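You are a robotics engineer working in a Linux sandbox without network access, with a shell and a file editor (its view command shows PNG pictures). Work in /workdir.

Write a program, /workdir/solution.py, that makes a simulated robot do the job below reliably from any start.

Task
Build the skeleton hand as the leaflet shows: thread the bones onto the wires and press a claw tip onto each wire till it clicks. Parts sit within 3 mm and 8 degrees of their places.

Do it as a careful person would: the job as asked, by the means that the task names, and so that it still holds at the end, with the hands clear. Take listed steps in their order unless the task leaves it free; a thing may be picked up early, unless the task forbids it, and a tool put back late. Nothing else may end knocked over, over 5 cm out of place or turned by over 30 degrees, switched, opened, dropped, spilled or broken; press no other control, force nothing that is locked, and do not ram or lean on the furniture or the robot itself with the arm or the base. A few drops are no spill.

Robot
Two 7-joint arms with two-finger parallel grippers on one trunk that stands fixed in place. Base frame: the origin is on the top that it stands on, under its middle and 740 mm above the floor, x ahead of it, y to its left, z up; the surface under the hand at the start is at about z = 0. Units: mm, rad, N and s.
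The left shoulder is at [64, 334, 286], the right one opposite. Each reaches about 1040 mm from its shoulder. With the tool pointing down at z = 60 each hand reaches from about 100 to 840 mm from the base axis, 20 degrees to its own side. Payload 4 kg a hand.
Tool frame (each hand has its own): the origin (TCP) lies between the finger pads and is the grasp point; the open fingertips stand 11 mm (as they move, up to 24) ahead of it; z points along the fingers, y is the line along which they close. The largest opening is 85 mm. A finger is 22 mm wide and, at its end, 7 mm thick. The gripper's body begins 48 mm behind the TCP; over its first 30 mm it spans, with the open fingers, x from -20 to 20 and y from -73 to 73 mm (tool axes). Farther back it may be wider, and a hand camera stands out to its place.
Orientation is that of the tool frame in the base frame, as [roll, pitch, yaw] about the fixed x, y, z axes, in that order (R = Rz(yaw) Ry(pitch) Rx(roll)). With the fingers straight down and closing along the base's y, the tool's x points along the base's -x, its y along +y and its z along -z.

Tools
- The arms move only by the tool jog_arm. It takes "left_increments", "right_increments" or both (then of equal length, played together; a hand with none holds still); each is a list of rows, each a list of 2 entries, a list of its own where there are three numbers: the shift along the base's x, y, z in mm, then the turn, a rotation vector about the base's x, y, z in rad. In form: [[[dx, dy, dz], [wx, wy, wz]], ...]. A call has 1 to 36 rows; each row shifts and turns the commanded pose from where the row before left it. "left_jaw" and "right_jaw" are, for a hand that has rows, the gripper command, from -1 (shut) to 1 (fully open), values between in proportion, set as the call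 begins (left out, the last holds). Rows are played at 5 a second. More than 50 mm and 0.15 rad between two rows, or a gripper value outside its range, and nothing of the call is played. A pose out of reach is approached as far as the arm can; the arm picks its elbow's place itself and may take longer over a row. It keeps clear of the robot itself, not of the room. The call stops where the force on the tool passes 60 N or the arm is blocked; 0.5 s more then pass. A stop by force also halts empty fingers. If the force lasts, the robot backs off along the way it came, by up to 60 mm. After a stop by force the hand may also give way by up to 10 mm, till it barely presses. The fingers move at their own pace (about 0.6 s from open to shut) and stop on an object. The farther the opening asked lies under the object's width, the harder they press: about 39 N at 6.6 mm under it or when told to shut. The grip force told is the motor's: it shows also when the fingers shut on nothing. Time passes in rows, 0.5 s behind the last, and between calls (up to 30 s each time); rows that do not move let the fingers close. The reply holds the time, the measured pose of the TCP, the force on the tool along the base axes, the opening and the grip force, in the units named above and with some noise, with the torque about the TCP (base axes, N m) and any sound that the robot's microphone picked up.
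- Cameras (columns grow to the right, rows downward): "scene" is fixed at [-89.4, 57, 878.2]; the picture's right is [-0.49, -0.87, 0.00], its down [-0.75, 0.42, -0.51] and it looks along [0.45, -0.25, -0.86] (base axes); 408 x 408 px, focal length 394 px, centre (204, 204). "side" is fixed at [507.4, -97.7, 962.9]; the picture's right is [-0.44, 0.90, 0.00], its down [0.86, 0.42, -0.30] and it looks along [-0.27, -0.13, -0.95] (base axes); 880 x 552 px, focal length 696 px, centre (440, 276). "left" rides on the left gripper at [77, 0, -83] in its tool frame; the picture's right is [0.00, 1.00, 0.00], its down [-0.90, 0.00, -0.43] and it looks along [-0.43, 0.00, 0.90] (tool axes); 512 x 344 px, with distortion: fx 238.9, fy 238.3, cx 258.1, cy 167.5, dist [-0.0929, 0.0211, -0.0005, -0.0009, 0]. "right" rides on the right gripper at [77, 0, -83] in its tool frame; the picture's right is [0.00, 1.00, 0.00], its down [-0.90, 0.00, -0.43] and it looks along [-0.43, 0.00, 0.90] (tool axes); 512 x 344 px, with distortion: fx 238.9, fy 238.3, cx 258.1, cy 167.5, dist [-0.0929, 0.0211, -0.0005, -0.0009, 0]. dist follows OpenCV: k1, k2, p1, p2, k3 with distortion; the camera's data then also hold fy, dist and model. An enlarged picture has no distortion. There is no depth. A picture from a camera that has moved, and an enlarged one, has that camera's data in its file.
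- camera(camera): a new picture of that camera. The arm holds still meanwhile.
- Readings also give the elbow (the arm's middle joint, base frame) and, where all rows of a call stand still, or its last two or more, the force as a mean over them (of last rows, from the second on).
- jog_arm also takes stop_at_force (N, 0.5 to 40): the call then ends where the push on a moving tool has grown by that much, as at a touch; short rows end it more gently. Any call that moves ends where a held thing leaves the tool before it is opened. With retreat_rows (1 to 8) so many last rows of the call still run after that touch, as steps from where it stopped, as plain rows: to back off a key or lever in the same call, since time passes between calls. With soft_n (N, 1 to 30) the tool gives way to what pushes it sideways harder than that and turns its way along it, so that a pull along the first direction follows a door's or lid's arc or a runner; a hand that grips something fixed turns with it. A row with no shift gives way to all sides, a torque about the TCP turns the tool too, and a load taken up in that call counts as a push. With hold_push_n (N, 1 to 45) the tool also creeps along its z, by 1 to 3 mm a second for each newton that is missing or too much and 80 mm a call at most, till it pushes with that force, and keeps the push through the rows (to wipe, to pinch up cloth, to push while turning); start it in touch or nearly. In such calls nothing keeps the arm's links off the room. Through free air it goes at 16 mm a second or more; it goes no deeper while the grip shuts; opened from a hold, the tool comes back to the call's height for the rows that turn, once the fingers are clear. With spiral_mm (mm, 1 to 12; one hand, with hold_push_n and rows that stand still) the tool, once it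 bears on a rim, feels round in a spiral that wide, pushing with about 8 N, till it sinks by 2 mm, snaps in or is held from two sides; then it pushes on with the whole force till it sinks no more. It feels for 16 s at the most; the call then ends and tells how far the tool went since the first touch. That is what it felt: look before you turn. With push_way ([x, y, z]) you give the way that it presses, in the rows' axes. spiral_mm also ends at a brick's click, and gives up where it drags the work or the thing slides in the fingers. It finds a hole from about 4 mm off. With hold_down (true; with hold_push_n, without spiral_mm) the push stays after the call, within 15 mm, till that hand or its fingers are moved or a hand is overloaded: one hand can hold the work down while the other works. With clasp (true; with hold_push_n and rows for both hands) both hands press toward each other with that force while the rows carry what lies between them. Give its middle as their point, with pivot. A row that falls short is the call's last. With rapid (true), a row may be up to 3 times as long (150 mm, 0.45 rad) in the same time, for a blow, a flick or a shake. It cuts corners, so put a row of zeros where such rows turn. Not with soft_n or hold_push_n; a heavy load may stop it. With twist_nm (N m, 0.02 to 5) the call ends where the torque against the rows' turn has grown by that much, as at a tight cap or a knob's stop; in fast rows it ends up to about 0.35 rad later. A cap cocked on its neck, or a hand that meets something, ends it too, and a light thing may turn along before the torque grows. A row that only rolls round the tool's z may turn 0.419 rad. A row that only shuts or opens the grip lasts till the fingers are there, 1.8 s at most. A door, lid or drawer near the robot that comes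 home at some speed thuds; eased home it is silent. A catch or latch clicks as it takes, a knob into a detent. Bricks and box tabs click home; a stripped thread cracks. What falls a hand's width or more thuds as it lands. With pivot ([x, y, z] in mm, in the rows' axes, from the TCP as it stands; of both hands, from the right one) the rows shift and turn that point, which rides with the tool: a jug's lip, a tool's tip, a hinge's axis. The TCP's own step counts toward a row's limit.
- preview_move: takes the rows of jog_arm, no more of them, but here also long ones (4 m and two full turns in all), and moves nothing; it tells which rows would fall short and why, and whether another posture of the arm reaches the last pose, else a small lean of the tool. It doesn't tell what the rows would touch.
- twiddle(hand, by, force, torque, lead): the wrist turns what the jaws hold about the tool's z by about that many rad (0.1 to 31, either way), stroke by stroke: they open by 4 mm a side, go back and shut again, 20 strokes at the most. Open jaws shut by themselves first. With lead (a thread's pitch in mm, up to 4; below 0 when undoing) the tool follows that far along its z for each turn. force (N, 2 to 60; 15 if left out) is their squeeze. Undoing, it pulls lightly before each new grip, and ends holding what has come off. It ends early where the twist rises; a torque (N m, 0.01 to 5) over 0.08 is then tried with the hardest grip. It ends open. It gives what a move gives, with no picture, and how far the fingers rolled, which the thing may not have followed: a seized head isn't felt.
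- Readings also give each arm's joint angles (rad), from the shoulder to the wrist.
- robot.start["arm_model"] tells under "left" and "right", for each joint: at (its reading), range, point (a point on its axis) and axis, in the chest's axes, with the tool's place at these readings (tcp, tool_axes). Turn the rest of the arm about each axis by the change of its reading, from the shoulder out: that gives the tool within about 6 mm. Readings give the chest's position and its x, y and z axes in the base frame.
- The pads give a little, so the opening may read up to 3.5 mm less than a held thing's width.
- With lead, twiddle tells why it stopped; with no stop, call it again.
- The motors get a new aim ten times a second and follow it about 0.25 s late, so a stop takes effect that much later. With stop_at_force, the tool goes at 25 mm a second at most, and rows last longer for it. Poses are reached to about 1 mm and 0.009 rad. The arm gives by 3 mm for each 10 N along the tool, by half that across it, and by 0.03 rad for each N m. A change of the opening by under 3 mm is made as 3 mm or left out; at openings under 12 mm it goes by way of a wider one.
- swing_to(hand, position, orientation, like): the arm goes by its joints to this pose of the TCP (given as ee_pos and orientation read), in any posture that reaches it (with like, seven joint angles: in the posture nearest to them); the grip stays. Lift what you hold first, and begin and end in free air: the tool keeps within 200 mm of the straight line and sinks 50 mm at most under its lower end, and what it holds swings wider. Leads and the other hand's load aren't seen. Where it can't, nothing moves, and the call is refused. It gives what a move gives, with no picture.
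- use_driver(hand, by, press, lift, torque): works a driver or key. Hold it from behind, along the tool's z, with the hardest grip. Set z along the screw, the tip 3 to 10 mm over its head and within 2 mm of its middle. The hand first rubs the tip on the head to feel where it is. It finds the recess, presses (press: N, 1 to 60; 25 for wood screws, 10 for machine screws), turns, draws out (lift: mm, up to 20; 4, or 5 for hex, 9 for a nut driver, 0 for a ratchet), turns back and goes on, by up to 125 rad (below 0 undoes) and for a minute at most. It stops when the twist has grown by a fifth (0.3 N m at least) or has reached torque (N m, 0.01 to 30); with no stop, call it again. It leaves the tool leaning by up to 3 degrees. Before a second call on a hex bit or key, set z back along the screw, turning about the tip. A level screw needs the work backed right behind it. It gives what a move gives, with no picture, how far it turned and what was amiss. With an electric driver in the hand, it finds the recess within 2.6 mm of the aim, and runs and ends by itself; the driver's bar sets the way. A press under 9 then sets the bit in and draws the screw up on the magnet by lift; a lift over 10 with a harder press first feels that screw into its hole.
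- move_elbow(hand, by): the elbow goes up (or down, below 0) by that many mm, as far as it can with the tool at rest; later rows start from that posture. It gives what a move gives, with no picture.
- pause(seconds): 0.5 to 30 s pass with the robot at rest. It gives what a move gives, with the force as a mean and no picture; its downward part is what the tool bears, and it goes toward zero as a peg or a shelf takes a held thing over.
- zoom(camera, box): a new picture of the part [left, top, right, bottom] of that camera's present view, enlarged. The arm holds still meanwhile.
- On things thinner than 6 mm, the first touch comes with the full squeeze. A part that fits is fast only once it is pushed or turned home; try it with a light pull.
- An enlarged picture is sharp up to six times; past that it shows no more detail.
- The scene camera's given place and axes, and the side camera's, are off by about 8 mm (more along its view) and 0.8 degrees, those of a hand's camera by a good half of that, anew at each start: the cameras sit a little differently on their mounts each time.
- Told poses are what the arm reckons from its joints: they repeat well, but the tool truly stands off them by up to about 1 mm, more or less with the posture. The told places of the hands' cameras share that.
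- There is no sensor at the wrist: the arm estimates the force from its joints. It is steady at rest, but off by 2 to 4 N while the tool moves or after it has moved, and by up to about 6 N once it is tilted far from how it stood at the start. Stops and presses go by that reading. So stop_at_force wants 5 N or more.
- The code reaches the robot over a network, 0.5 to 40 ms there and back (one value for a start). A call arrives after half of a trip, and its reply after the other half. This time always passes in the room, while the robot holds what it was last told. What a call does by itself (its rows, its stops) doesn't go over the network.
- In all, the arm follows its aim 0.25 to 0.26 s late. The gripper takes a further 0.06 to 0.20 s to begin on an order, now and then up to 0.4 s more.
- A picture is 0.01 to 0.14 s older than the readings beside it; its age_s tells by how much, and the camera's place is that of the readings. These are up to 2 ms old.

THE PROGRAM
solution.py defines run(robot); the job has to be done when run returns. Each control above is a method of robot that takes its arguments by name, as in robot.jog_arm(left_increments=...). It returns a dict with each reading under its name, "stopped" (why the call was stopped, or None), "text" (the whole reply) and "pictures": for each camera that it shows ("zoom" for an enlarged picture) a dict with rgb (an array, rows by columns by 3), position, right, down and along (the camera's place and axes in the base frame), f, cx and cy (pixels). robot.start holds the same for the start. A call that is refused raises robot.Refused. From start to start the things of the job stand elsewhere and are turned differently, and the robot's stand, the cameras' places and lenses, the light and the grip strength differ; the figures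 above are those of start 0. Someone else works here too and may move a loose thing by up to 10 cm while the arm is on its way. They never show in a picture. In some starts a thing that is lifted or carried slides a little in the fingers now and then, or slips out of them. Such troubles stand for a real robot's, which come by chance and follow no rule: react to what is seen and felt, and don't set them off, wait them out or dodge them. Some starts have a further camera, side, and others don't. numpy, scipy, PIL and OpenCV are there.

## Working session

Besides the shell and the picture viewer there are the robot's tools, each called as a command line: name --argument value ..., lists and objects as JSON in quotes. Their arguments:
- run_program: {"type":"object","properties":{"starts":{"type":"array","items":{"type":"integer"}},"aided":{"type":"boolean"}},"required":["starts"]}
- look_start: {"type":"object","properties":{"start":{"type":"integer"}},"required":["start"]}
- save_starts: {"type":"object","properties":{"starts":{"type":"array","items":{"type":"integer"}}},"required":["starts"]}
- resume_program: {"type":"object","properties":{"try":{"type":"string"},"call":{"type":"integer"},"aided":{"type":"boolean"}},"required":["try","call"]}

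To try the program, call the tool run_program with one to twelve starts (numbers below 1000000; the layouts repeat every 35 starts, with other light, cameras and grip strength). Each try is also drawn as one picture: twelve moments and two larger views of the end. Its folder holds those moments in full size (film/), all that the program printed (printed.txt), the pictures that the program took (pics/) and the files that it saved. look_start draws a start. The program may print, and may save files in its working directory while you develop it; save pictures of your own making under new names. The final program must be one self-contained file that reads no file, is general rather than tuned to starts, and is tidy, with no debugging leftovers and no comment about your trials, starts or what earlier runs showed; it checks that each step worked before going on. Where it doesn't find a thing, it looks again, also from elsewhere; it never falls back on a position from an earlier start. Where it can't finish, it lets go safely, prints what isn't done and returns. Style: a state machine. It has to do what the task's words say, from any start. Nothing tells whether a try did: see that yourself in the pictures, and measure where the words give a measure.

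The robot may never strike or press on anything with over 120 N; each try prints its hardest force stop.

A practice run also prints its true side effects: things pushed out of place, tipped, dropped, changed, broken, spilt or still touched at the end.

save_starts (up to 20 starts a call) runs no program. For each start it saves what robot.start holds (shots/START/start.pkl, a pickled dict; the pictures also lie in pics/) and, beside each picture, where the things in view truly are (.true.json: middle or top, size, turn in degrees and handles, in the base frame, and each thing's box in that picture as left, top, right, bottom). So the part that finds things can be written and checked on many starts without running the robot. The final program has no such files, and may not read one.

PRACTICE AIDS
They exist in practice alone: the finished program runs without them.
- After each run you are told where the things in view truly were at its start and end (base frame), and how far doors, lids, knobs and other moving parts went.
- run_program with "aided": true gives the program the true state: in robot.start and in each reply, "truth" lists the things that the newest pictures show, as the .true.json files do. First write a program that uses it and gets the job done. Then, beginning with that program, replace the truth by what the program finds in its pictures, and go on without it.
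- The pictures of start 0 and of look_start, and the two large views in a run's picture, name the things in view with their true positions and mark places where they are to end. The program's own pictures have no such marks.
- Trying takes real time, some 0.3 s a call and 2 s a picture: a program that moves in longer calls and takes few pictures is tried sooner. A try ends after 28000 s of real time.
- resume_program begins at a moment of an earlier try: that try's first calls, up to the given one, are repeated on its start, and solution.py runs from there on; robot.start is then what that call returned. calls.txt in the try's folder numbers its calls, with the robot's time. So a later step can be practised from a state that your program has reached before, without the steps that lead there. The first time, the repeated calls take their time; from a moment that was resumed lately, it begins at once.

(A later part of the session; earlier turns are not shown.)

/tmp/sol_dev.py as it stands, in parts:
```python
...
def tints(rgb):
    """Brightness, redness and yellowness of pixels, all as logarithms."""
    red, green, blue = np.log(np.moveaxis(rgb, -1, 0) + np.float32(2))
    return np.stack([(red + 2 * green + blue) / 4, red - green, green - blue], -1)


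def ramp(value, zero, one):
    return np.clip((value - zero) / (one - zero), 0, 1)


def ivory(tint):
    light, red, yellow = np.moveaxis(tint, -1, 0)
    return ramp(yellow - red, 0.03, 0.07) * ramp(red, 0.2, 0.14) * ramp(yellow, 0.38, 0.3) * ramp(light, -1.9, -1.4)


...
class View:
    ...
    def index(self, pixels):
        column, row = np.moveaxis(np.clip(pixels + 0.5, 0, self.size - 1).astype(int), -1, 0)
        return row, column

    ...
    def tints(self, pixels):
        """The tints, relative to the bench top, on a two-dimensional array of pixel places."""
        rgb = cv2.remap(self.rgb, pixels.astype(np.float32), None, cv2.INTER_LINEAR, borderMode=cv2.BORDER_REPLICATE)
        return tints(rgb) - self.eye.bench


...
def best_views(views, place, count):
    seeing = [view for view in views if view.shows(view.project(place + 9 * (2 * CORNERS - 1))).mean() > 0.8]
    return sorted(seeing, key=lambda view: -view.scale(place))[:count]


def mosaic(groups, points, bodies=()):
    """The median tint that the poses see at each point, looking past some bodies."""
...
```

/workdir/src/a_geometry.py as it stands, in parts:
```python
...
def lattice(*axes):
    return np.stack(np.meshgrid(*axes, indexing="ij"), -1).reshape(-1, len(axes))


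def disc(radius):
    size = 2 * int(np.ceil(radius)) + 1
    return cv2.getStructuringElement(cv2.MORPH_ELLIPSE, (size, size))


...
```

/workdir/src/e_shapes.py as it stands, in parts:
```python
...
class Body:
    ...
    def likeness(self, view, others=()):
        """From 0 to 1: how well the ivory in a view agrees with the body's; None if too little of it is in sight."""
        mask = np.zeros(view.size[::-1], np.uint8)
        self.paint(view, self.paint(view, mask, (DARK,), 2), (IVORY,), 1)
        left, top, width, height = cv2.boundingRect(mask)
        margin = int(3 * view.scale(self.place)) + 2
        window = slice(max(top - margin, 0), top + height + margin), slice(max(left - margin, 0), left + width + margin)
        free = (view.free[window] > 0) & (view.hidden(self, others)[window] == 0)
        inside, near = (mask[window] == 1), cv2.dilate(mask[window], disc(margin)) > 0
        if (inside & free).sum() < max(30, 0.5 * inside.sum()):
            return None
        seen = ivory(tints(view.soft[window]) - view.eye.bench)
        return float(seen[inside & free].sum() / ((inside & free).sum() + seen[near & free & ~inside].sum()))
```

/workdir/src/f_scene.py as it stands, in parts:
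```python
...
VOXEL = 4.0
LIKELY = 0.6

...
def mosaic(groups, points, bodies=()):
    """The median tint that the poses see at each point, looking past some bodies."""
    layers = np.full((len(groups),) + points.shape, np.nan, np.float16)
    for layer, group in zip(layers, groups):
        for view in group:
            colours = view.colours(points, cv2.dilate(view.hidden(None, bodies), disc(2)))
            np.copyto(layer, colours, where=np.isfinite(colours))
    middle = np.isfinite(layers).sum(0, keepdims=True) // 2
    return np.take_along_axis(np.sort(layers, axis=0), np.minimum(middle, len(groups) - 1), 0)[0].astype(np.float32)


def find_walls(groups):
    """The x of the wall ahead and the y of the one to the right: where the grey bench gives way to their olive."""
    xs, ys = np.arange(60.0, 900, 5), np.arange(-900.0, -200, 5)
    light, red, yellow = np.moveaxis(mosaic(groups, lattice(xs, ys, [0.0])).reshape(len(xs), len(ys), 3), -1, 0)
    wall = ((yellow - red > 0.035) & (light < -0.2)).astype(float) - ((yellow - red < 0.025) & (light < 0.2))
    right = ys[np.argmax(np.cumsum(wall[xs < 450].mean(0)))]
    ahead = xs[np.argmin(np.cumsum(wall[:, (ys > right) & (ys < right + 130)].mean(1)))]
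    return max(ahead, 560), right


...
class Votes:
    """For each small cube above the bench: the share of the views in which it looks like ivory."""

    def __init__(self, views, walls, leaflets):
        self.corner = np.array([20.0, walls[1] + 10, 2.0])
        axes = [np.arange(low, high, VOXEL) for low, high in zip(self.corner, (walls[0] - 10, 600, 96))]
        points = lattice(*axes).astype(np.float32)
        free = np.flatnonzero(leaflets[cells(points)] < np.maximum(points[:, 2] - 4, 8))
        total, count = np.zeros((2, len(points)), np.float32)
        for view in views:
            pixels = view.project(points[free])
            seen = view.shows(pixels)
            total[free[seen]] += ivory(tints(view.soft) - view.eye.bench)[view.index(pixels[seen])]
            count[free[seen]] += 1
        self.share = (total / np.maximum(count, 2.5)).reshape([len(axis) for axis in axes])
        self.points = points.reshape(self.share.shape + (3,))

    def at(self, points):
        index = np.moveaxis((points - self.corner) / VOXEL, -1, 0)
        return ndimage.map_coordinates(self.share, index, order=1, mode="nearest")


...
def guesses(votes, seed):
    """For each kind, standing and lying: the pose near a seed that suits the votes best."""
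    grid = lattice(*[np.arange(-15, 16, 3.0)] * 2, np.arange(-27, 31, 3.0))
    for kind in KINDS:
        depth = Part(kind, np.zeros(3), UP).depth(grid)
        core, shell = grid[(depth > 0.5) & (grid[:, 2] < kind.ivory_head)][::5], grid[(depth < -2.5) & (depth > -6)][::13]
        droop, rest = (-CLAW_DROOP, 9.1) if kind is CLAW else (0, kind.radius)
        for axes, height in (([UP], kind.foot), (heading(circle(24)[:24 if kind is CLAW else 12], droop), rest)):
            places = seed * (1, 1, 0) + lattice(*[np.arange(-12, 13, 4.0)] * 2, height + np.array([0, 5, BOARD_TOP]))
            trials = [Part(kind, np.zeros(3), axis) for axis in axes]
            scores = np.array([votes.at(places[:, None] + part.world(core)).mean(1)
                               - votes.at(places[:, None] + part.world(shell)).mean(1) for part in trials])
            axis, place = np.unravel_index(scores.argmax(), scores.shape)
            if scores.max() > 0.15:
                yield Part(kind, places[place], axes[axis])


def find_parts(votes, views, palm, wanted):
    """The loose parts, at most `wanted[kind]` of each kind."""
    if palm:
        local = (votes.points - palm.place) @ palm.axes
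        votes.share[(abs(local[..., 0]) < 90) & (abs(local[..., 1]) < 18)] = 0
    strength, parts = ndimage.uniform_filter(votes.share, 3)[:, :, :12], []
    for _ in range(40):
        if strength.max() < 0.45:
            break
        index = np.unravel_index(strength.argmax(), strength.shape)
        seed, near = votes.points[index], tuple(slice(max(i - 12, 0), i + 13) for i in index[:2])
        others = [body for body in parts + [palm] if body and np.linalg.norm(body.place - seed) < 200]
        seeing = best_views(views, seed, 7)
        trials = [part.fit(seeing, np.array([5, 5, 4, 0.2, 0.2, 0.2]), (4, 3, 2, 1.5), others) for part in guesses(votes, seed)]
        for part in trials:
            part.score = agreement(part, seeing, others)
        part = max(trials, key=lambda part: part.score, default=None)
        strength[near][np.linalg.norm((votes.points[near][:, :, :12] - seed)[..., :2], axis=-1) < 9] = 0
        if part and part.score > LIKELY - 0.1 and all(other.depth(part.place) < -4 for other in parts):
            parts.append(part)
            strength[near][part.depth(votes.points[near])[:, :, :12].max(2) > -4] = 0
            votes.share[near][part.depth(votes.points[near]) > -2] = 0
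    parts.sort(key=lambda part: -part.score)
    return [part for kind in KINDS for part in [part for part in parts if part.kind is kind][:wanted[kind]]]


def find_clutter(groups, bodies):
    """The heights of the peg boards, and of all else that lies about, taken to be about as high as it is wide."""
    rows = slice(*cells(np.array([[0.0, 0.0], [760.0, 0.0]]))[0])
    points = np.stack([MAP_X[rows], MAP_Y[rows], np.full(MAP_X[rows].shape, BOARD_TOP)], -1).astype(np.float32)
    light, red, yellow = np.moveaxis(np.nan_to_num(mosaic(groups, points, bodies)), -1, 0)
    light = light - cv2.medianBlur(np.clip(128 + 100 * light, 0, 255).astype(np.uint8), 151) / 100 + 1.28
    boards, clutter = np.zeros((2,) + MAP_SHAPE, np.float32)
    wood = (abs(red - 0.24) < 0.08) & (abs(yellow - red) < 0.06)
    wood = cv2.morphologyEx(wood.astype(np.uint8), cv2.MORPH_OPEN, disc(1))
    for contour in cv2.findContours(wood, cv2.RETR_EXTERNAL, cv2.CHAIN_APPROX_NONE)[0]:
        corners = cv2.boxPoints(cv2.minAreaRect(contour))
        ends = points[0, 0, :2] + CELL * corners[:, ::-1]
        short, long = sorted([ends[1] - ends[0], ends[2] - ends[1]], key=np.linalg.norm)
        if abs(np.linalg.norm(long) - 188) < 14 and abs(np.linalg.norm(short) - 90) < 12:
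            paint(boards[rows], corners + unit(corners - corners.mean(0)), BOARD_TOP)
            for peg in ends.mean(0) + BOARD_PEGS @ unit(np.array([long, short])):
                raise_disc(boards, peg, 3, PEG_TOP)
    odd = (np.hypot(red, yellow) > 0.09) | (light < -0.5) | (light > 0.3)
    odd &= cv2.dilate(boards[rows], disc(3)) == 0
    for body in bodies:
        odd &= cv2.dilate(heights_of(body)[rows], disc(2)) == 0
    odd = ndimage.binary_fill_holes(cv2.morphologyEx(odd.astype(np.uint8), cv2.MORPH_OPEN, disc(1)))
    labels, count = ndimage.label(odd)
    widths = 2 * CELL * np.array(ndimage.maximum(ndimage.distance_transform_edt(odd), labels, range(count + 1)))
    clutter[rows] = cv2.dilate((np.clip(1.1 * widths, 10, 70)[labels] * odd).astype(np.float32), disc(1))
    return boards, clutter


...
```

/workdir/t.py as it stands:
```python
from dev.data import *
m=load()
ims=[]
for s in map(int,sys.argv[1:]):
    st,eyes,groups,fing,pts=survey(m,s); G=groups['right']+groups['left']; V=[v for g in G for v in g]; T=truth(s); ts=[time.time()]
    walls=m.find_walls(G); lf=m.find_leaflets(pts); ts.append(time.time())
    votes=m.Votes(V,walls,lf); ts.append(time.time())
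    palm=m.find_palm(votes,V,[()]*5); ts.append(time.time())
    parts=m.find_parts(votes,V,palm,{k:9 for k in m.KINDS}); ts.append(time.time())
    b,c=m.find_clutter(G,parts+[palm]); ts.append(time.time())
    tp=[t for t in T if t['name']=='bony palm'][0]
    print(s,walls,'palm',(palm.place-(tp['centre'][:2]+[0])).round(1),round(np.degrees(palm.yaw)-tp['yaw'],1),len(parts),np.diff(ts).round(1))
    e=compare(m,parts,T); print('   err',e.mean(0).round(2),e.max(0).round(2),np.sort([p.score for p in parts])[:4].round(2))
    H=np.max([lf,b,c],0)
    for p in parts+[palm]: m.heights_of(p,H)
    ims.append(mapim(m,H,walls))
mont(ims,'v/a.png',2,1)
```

View /workdir/v/a.png

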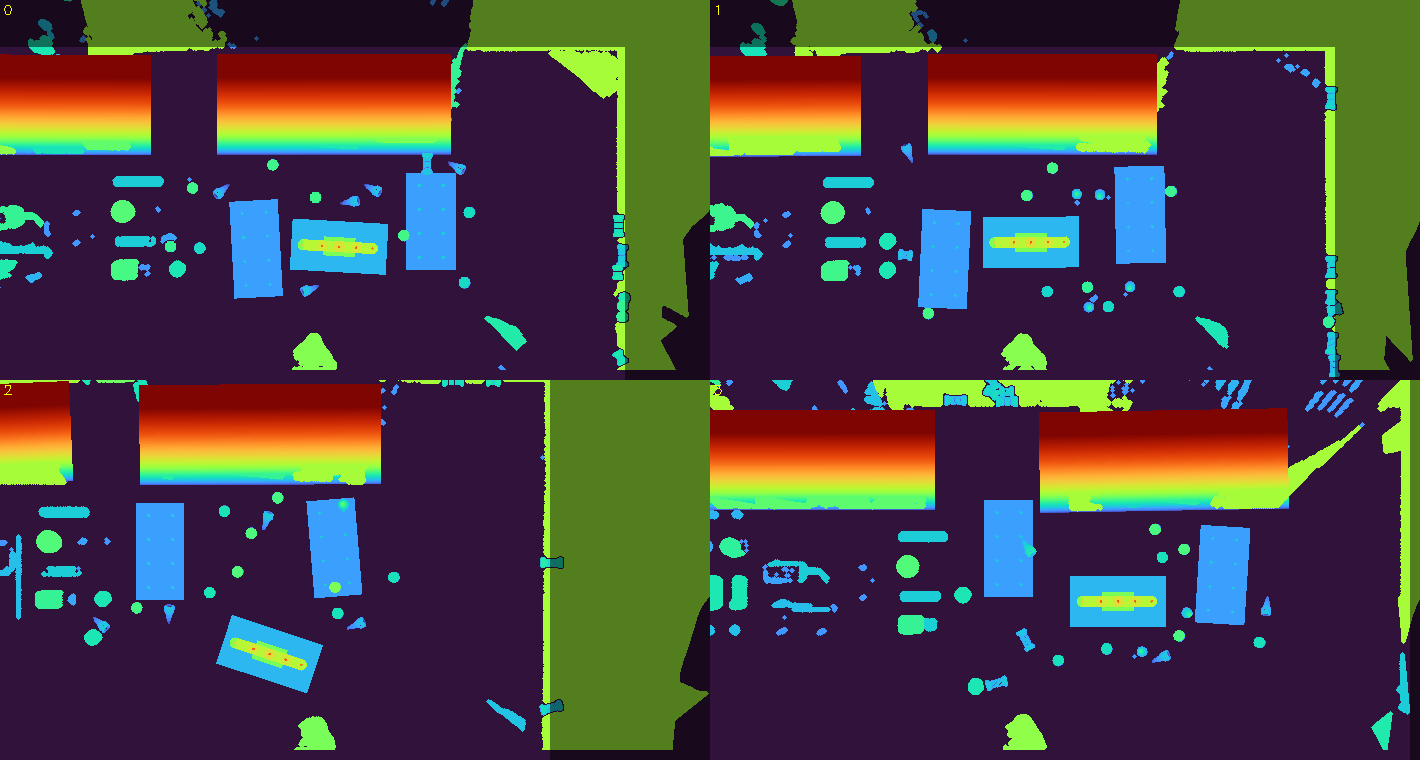

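```bash
cd /workdir; cat > dev/ed.py <<'E'
def ed(name,*pairs):
    import glob; f=glob.glob(f'/workdir/src/{name}*.py')[0]; s=open(f).read()
    for a,b in zip(pairs[::2],pairs[1::2]):
        assert s.count(a)==1,(s.count(a),a); s=s.replace(a,b)
    open(f,'w').write(s)
E
python - <<'E'
from dev.ed import ed
ed('e','''        seen = ivory(tints(view.soft[window]) - view.eye.bench)
        return float(seen[inside & free].sum() / ((inside & free).sum() + seen[near & free & ~inside].sum()))
''','''        tint = tints(view.soft[window]) - view.eye.bench
        seen, dark = ivory(tint), (mask[window] == 2) & free
        score = seen[inside & free].sum() / ((inside & free).sum() + seen[near & free & (mask[window] == 0)].sum())
        if isinstance(self, Part) and dark.sum() > 8:
            darker = np.median(tint[inside & free, 0]) - tint[dark, 0]
            score *= 0.6 + 0.4 * min(1, ramp(darker, 0.15, 0.45).mean() / 0.85)
        return float(score)
''')
ed('f','LIKELY = 0.6','LIKELY = 0.62',
'mosaic(groups, lattice(xs, ys, [0.0])).reshape(len(xs), len(ys), 3), -1, 0)','mosaic(groups, lattice(xs, ys, [0.0])).reshape(len(xs), len(ys), 3), -1, 0)',
'''    return np.take_along_axis(np.sort(layers, axis=0), np.minimum(middle, len(groups) - 1), 0)[0].astype(np.float32)''',
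'''    median = np.take_along_axis(np.sort(layers, axis=0), np.minimum(middle, len(groups) - 1), 0)[0]
    return np.nan_to_num(median.astype(np.float32), posinf=0, neginf=0)''',
'''    wall = ((yellow - red > 0.035) & (light < -0.2)).astype(float) - ((yellow - red < 0.025) & (light < 0.2))''',
'''    wall = ((yellow - red > 0.035) & (light < -0.2)).astype(float) - ((yellow - red < 0.025) & (light < 0.2) & (light != 0))''',
'in which it looks like ivory."""','in which it looks like ivory, or black."""',
'walls[1] + 10, 2.0','walls[1] + 22, 2.0','walls[0] - 10, 600','walls[0] - 22, 600',
'''        total, count = np.zeros((2, len(points)), np.float32)
''','''        total, black, count = np.zeros((3, len(points)), np.float32)
''',
'''            total[free[seen]] += ivory(tints(view.soft) - view.eye.bench)[view.index(pixels[seen])]
            count[free[seen]] += 1
        self.share = (total / np.maximum(count, 2.5)).reshape([len(axis) for axis in axes])
''','''            tint, index, seen = tints(view.soft) - view.eye.bench, view.index(pixels[seen]), free[seen]
            total[seen] += ivory(tint)[index]
            black[seen] += ramp(tint[..., 0], -0.45, -0.9)[index]
            count[seen] += 1
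        self.share, self.black = ((x / np.maximum(count, 2.5)).reshape([len(axis) for axis in axes]) for x in (total, black))
''',
'''    def at(self, points):''','''    def at(self, points, black=False):''',
'map_coordinates(self.share, index','map_coordinates(self.black if black else self.share, index',
'''            axis, place = np.unravel_index(scores.argmax(), scores.shape)
            if scores.max() > 0.15:''','''            if kind is CLAW:
                scores += 0.4 * np.array([votes.at(places + 17 * axis, black=True) for axis in axes])
            axis, place = np.unravel_index(scores.argmax(), scores.shape)
            if scores.max() > 0.15:''',
'best_views(views, seed, 7)','best_views(views, seed, 10)','part.score > LIKELY - 0.1','part.score > LIKELY',
'def find_clutter(groups, bodies):','def find_clutter(groups, bodies, leaflets):',
'np.moveaxis(np.nan_to_num(mosaic(groups, points, bodies)), -1, 0)','np.moveaxis(mosaic(groups, points, bodies), -1, 0)',
'(light < -0.5)','(light < -0.62)',
'odd &= cv2.dilate(boards[rows], disc(3)) == 0','odd &= cv2.dilate((boards + leaflets)[rows], disc(3)) == 0')
E
sed -i 's/parts+\[palm\]); ts/parts+[palm],lf); ts/' t.py; cp t.py dev/t_scene.py
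(python t.py 9 21 10 1 0 2 > /tmp/o1 2>&1; cp v/a.png v/b.png) & sleep 20; python t.py 7 8 12 25 27 29 > /tmp/o2 2>&1; wait; cat /tmp/o1 /tmp/o2 | sed 's/np.float64//g'
```

```text
9 ((645.0), (-630.0)) palm [-0.5 -1.2 -0.1] -0.2 14 [0.5 4.1 1.  7.  1.7]
   err [1.16 2.33 0.9 ] [1.93 5.41 0.91] [0.86 0.89 0.89 0.89]
21 ((645.0), (-630.0)) palm [-1.6 -0.6  0.2] 0.5 14 [0.3 3.1 1.  9.6 2.4]
   err [2.1  1.95 0.88] [3.49 4.34 0.9 ] [0.8  0.86 0.86 0.87]
10 ((745.0), (-480.0)) palm [-0.5 -1.1  0.8] -0.3 14 [ 0.4  9.   1.  12.1  3.5]
    BAD short finger bone [315. 200.  14.] 0 -> short bone [-0.2  0.5  3.7] 1 0.86
   err [2.   2.2  0.87] [3.73 5.49 0.9 ] [0.85 0.86 0.86 0.87]
1 ((830.0), (-780.0)) palm [ 0.1 -1.4  1. ] 0.0 14 [ 0.7 10.5  1.2 12.6  2.5]
    BAD claw tip [ 269. -342.   12.] 79 -> claw tip [-0.1 -0.6  1.7] 88 0.89
   err [1.36 2.46 0.89] [2.8 9.1 0.9] [0.88 0.88 0.89 0.89]
0 ((695.0), (-780.0)) palm [-0.  -0.8  0.2] 0.3 14 [ 0.4  9.5  1.  13.7  1.8]
   err [1.23 1.52 0.88] [2.15 3.63 0.9 ] [0.84 0.85 0.86 0.86]
2 ((690.0), (-780.0)) palm [-1.1 -0.1  1.1] 0.4 14 [ 0.4  8.5  1.7 14.1  2.5]
    BAD claw tip [ 367. -332.    7.] 106 -> claw tip [-1.7  0.4  5.1] 90 0.87
   err [2.61 3.09 0.88] [ 5.37 16.17  0.91] [0.86 0.87 0.87 0.87]
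7 ((695.0), (-780.0)) palm [ 0.5 -0.4  0.4] 0.1 14 [ 0.4  8.4  1.1 15.6  2.5]
   err [1.34 1.37 0.9 ] [2.58 2.94 0.91] [0.89 0.9  0.9  0.9 ]
8 ((740.0), (-725.0)) palm [ 1.2  1.3 -0.3] 0.8 14 [ 0.6  9.2  1.3 10.7  2.4]
   err [2.05 1.81 0.89] [3.35 4.5  0.9 ] [0.87 0.88 0.88 0.88]
12 ((745.0), (-735.0)) palm [-1.  -0.8  0.4] 0.1 14 [ 0.4 10.2  1.5 11.6  2.6]
   err [1.74 2.11 0.89] [2.21 5.54 0.91] [0.87 0.89 0.89 0.89]
25 ((745.0), (-730.0)) palm [-0.5 -0.8  0.5] 0.1 14 [0.4 7.5 0.7 8.  3.2]
   err [0.97 1.33 0.89] [1.71 2.93 0.91] [0.88 0.88 0.88 0.89]
27 ((745.0), (-430.0)) palm [-0.1  1.  -0.5] 0.2 14 [ 0.6  8.6  1.2 10.1  2.4]
   err [1.9  1.38 0.88] [3.16 3.54 0.89] [0.85 0.86 0.87 0.87]
29 ((745.0), (-725.0)) palm [-0.1 -0.  -0. ] 0.1 14 [0.4 5.5 1.2 9.5 2.4]
   err [1.18 1.65 0.89] [1.51 3.67 0.9 ] [0.87 0.88 0.89 0.89]
```

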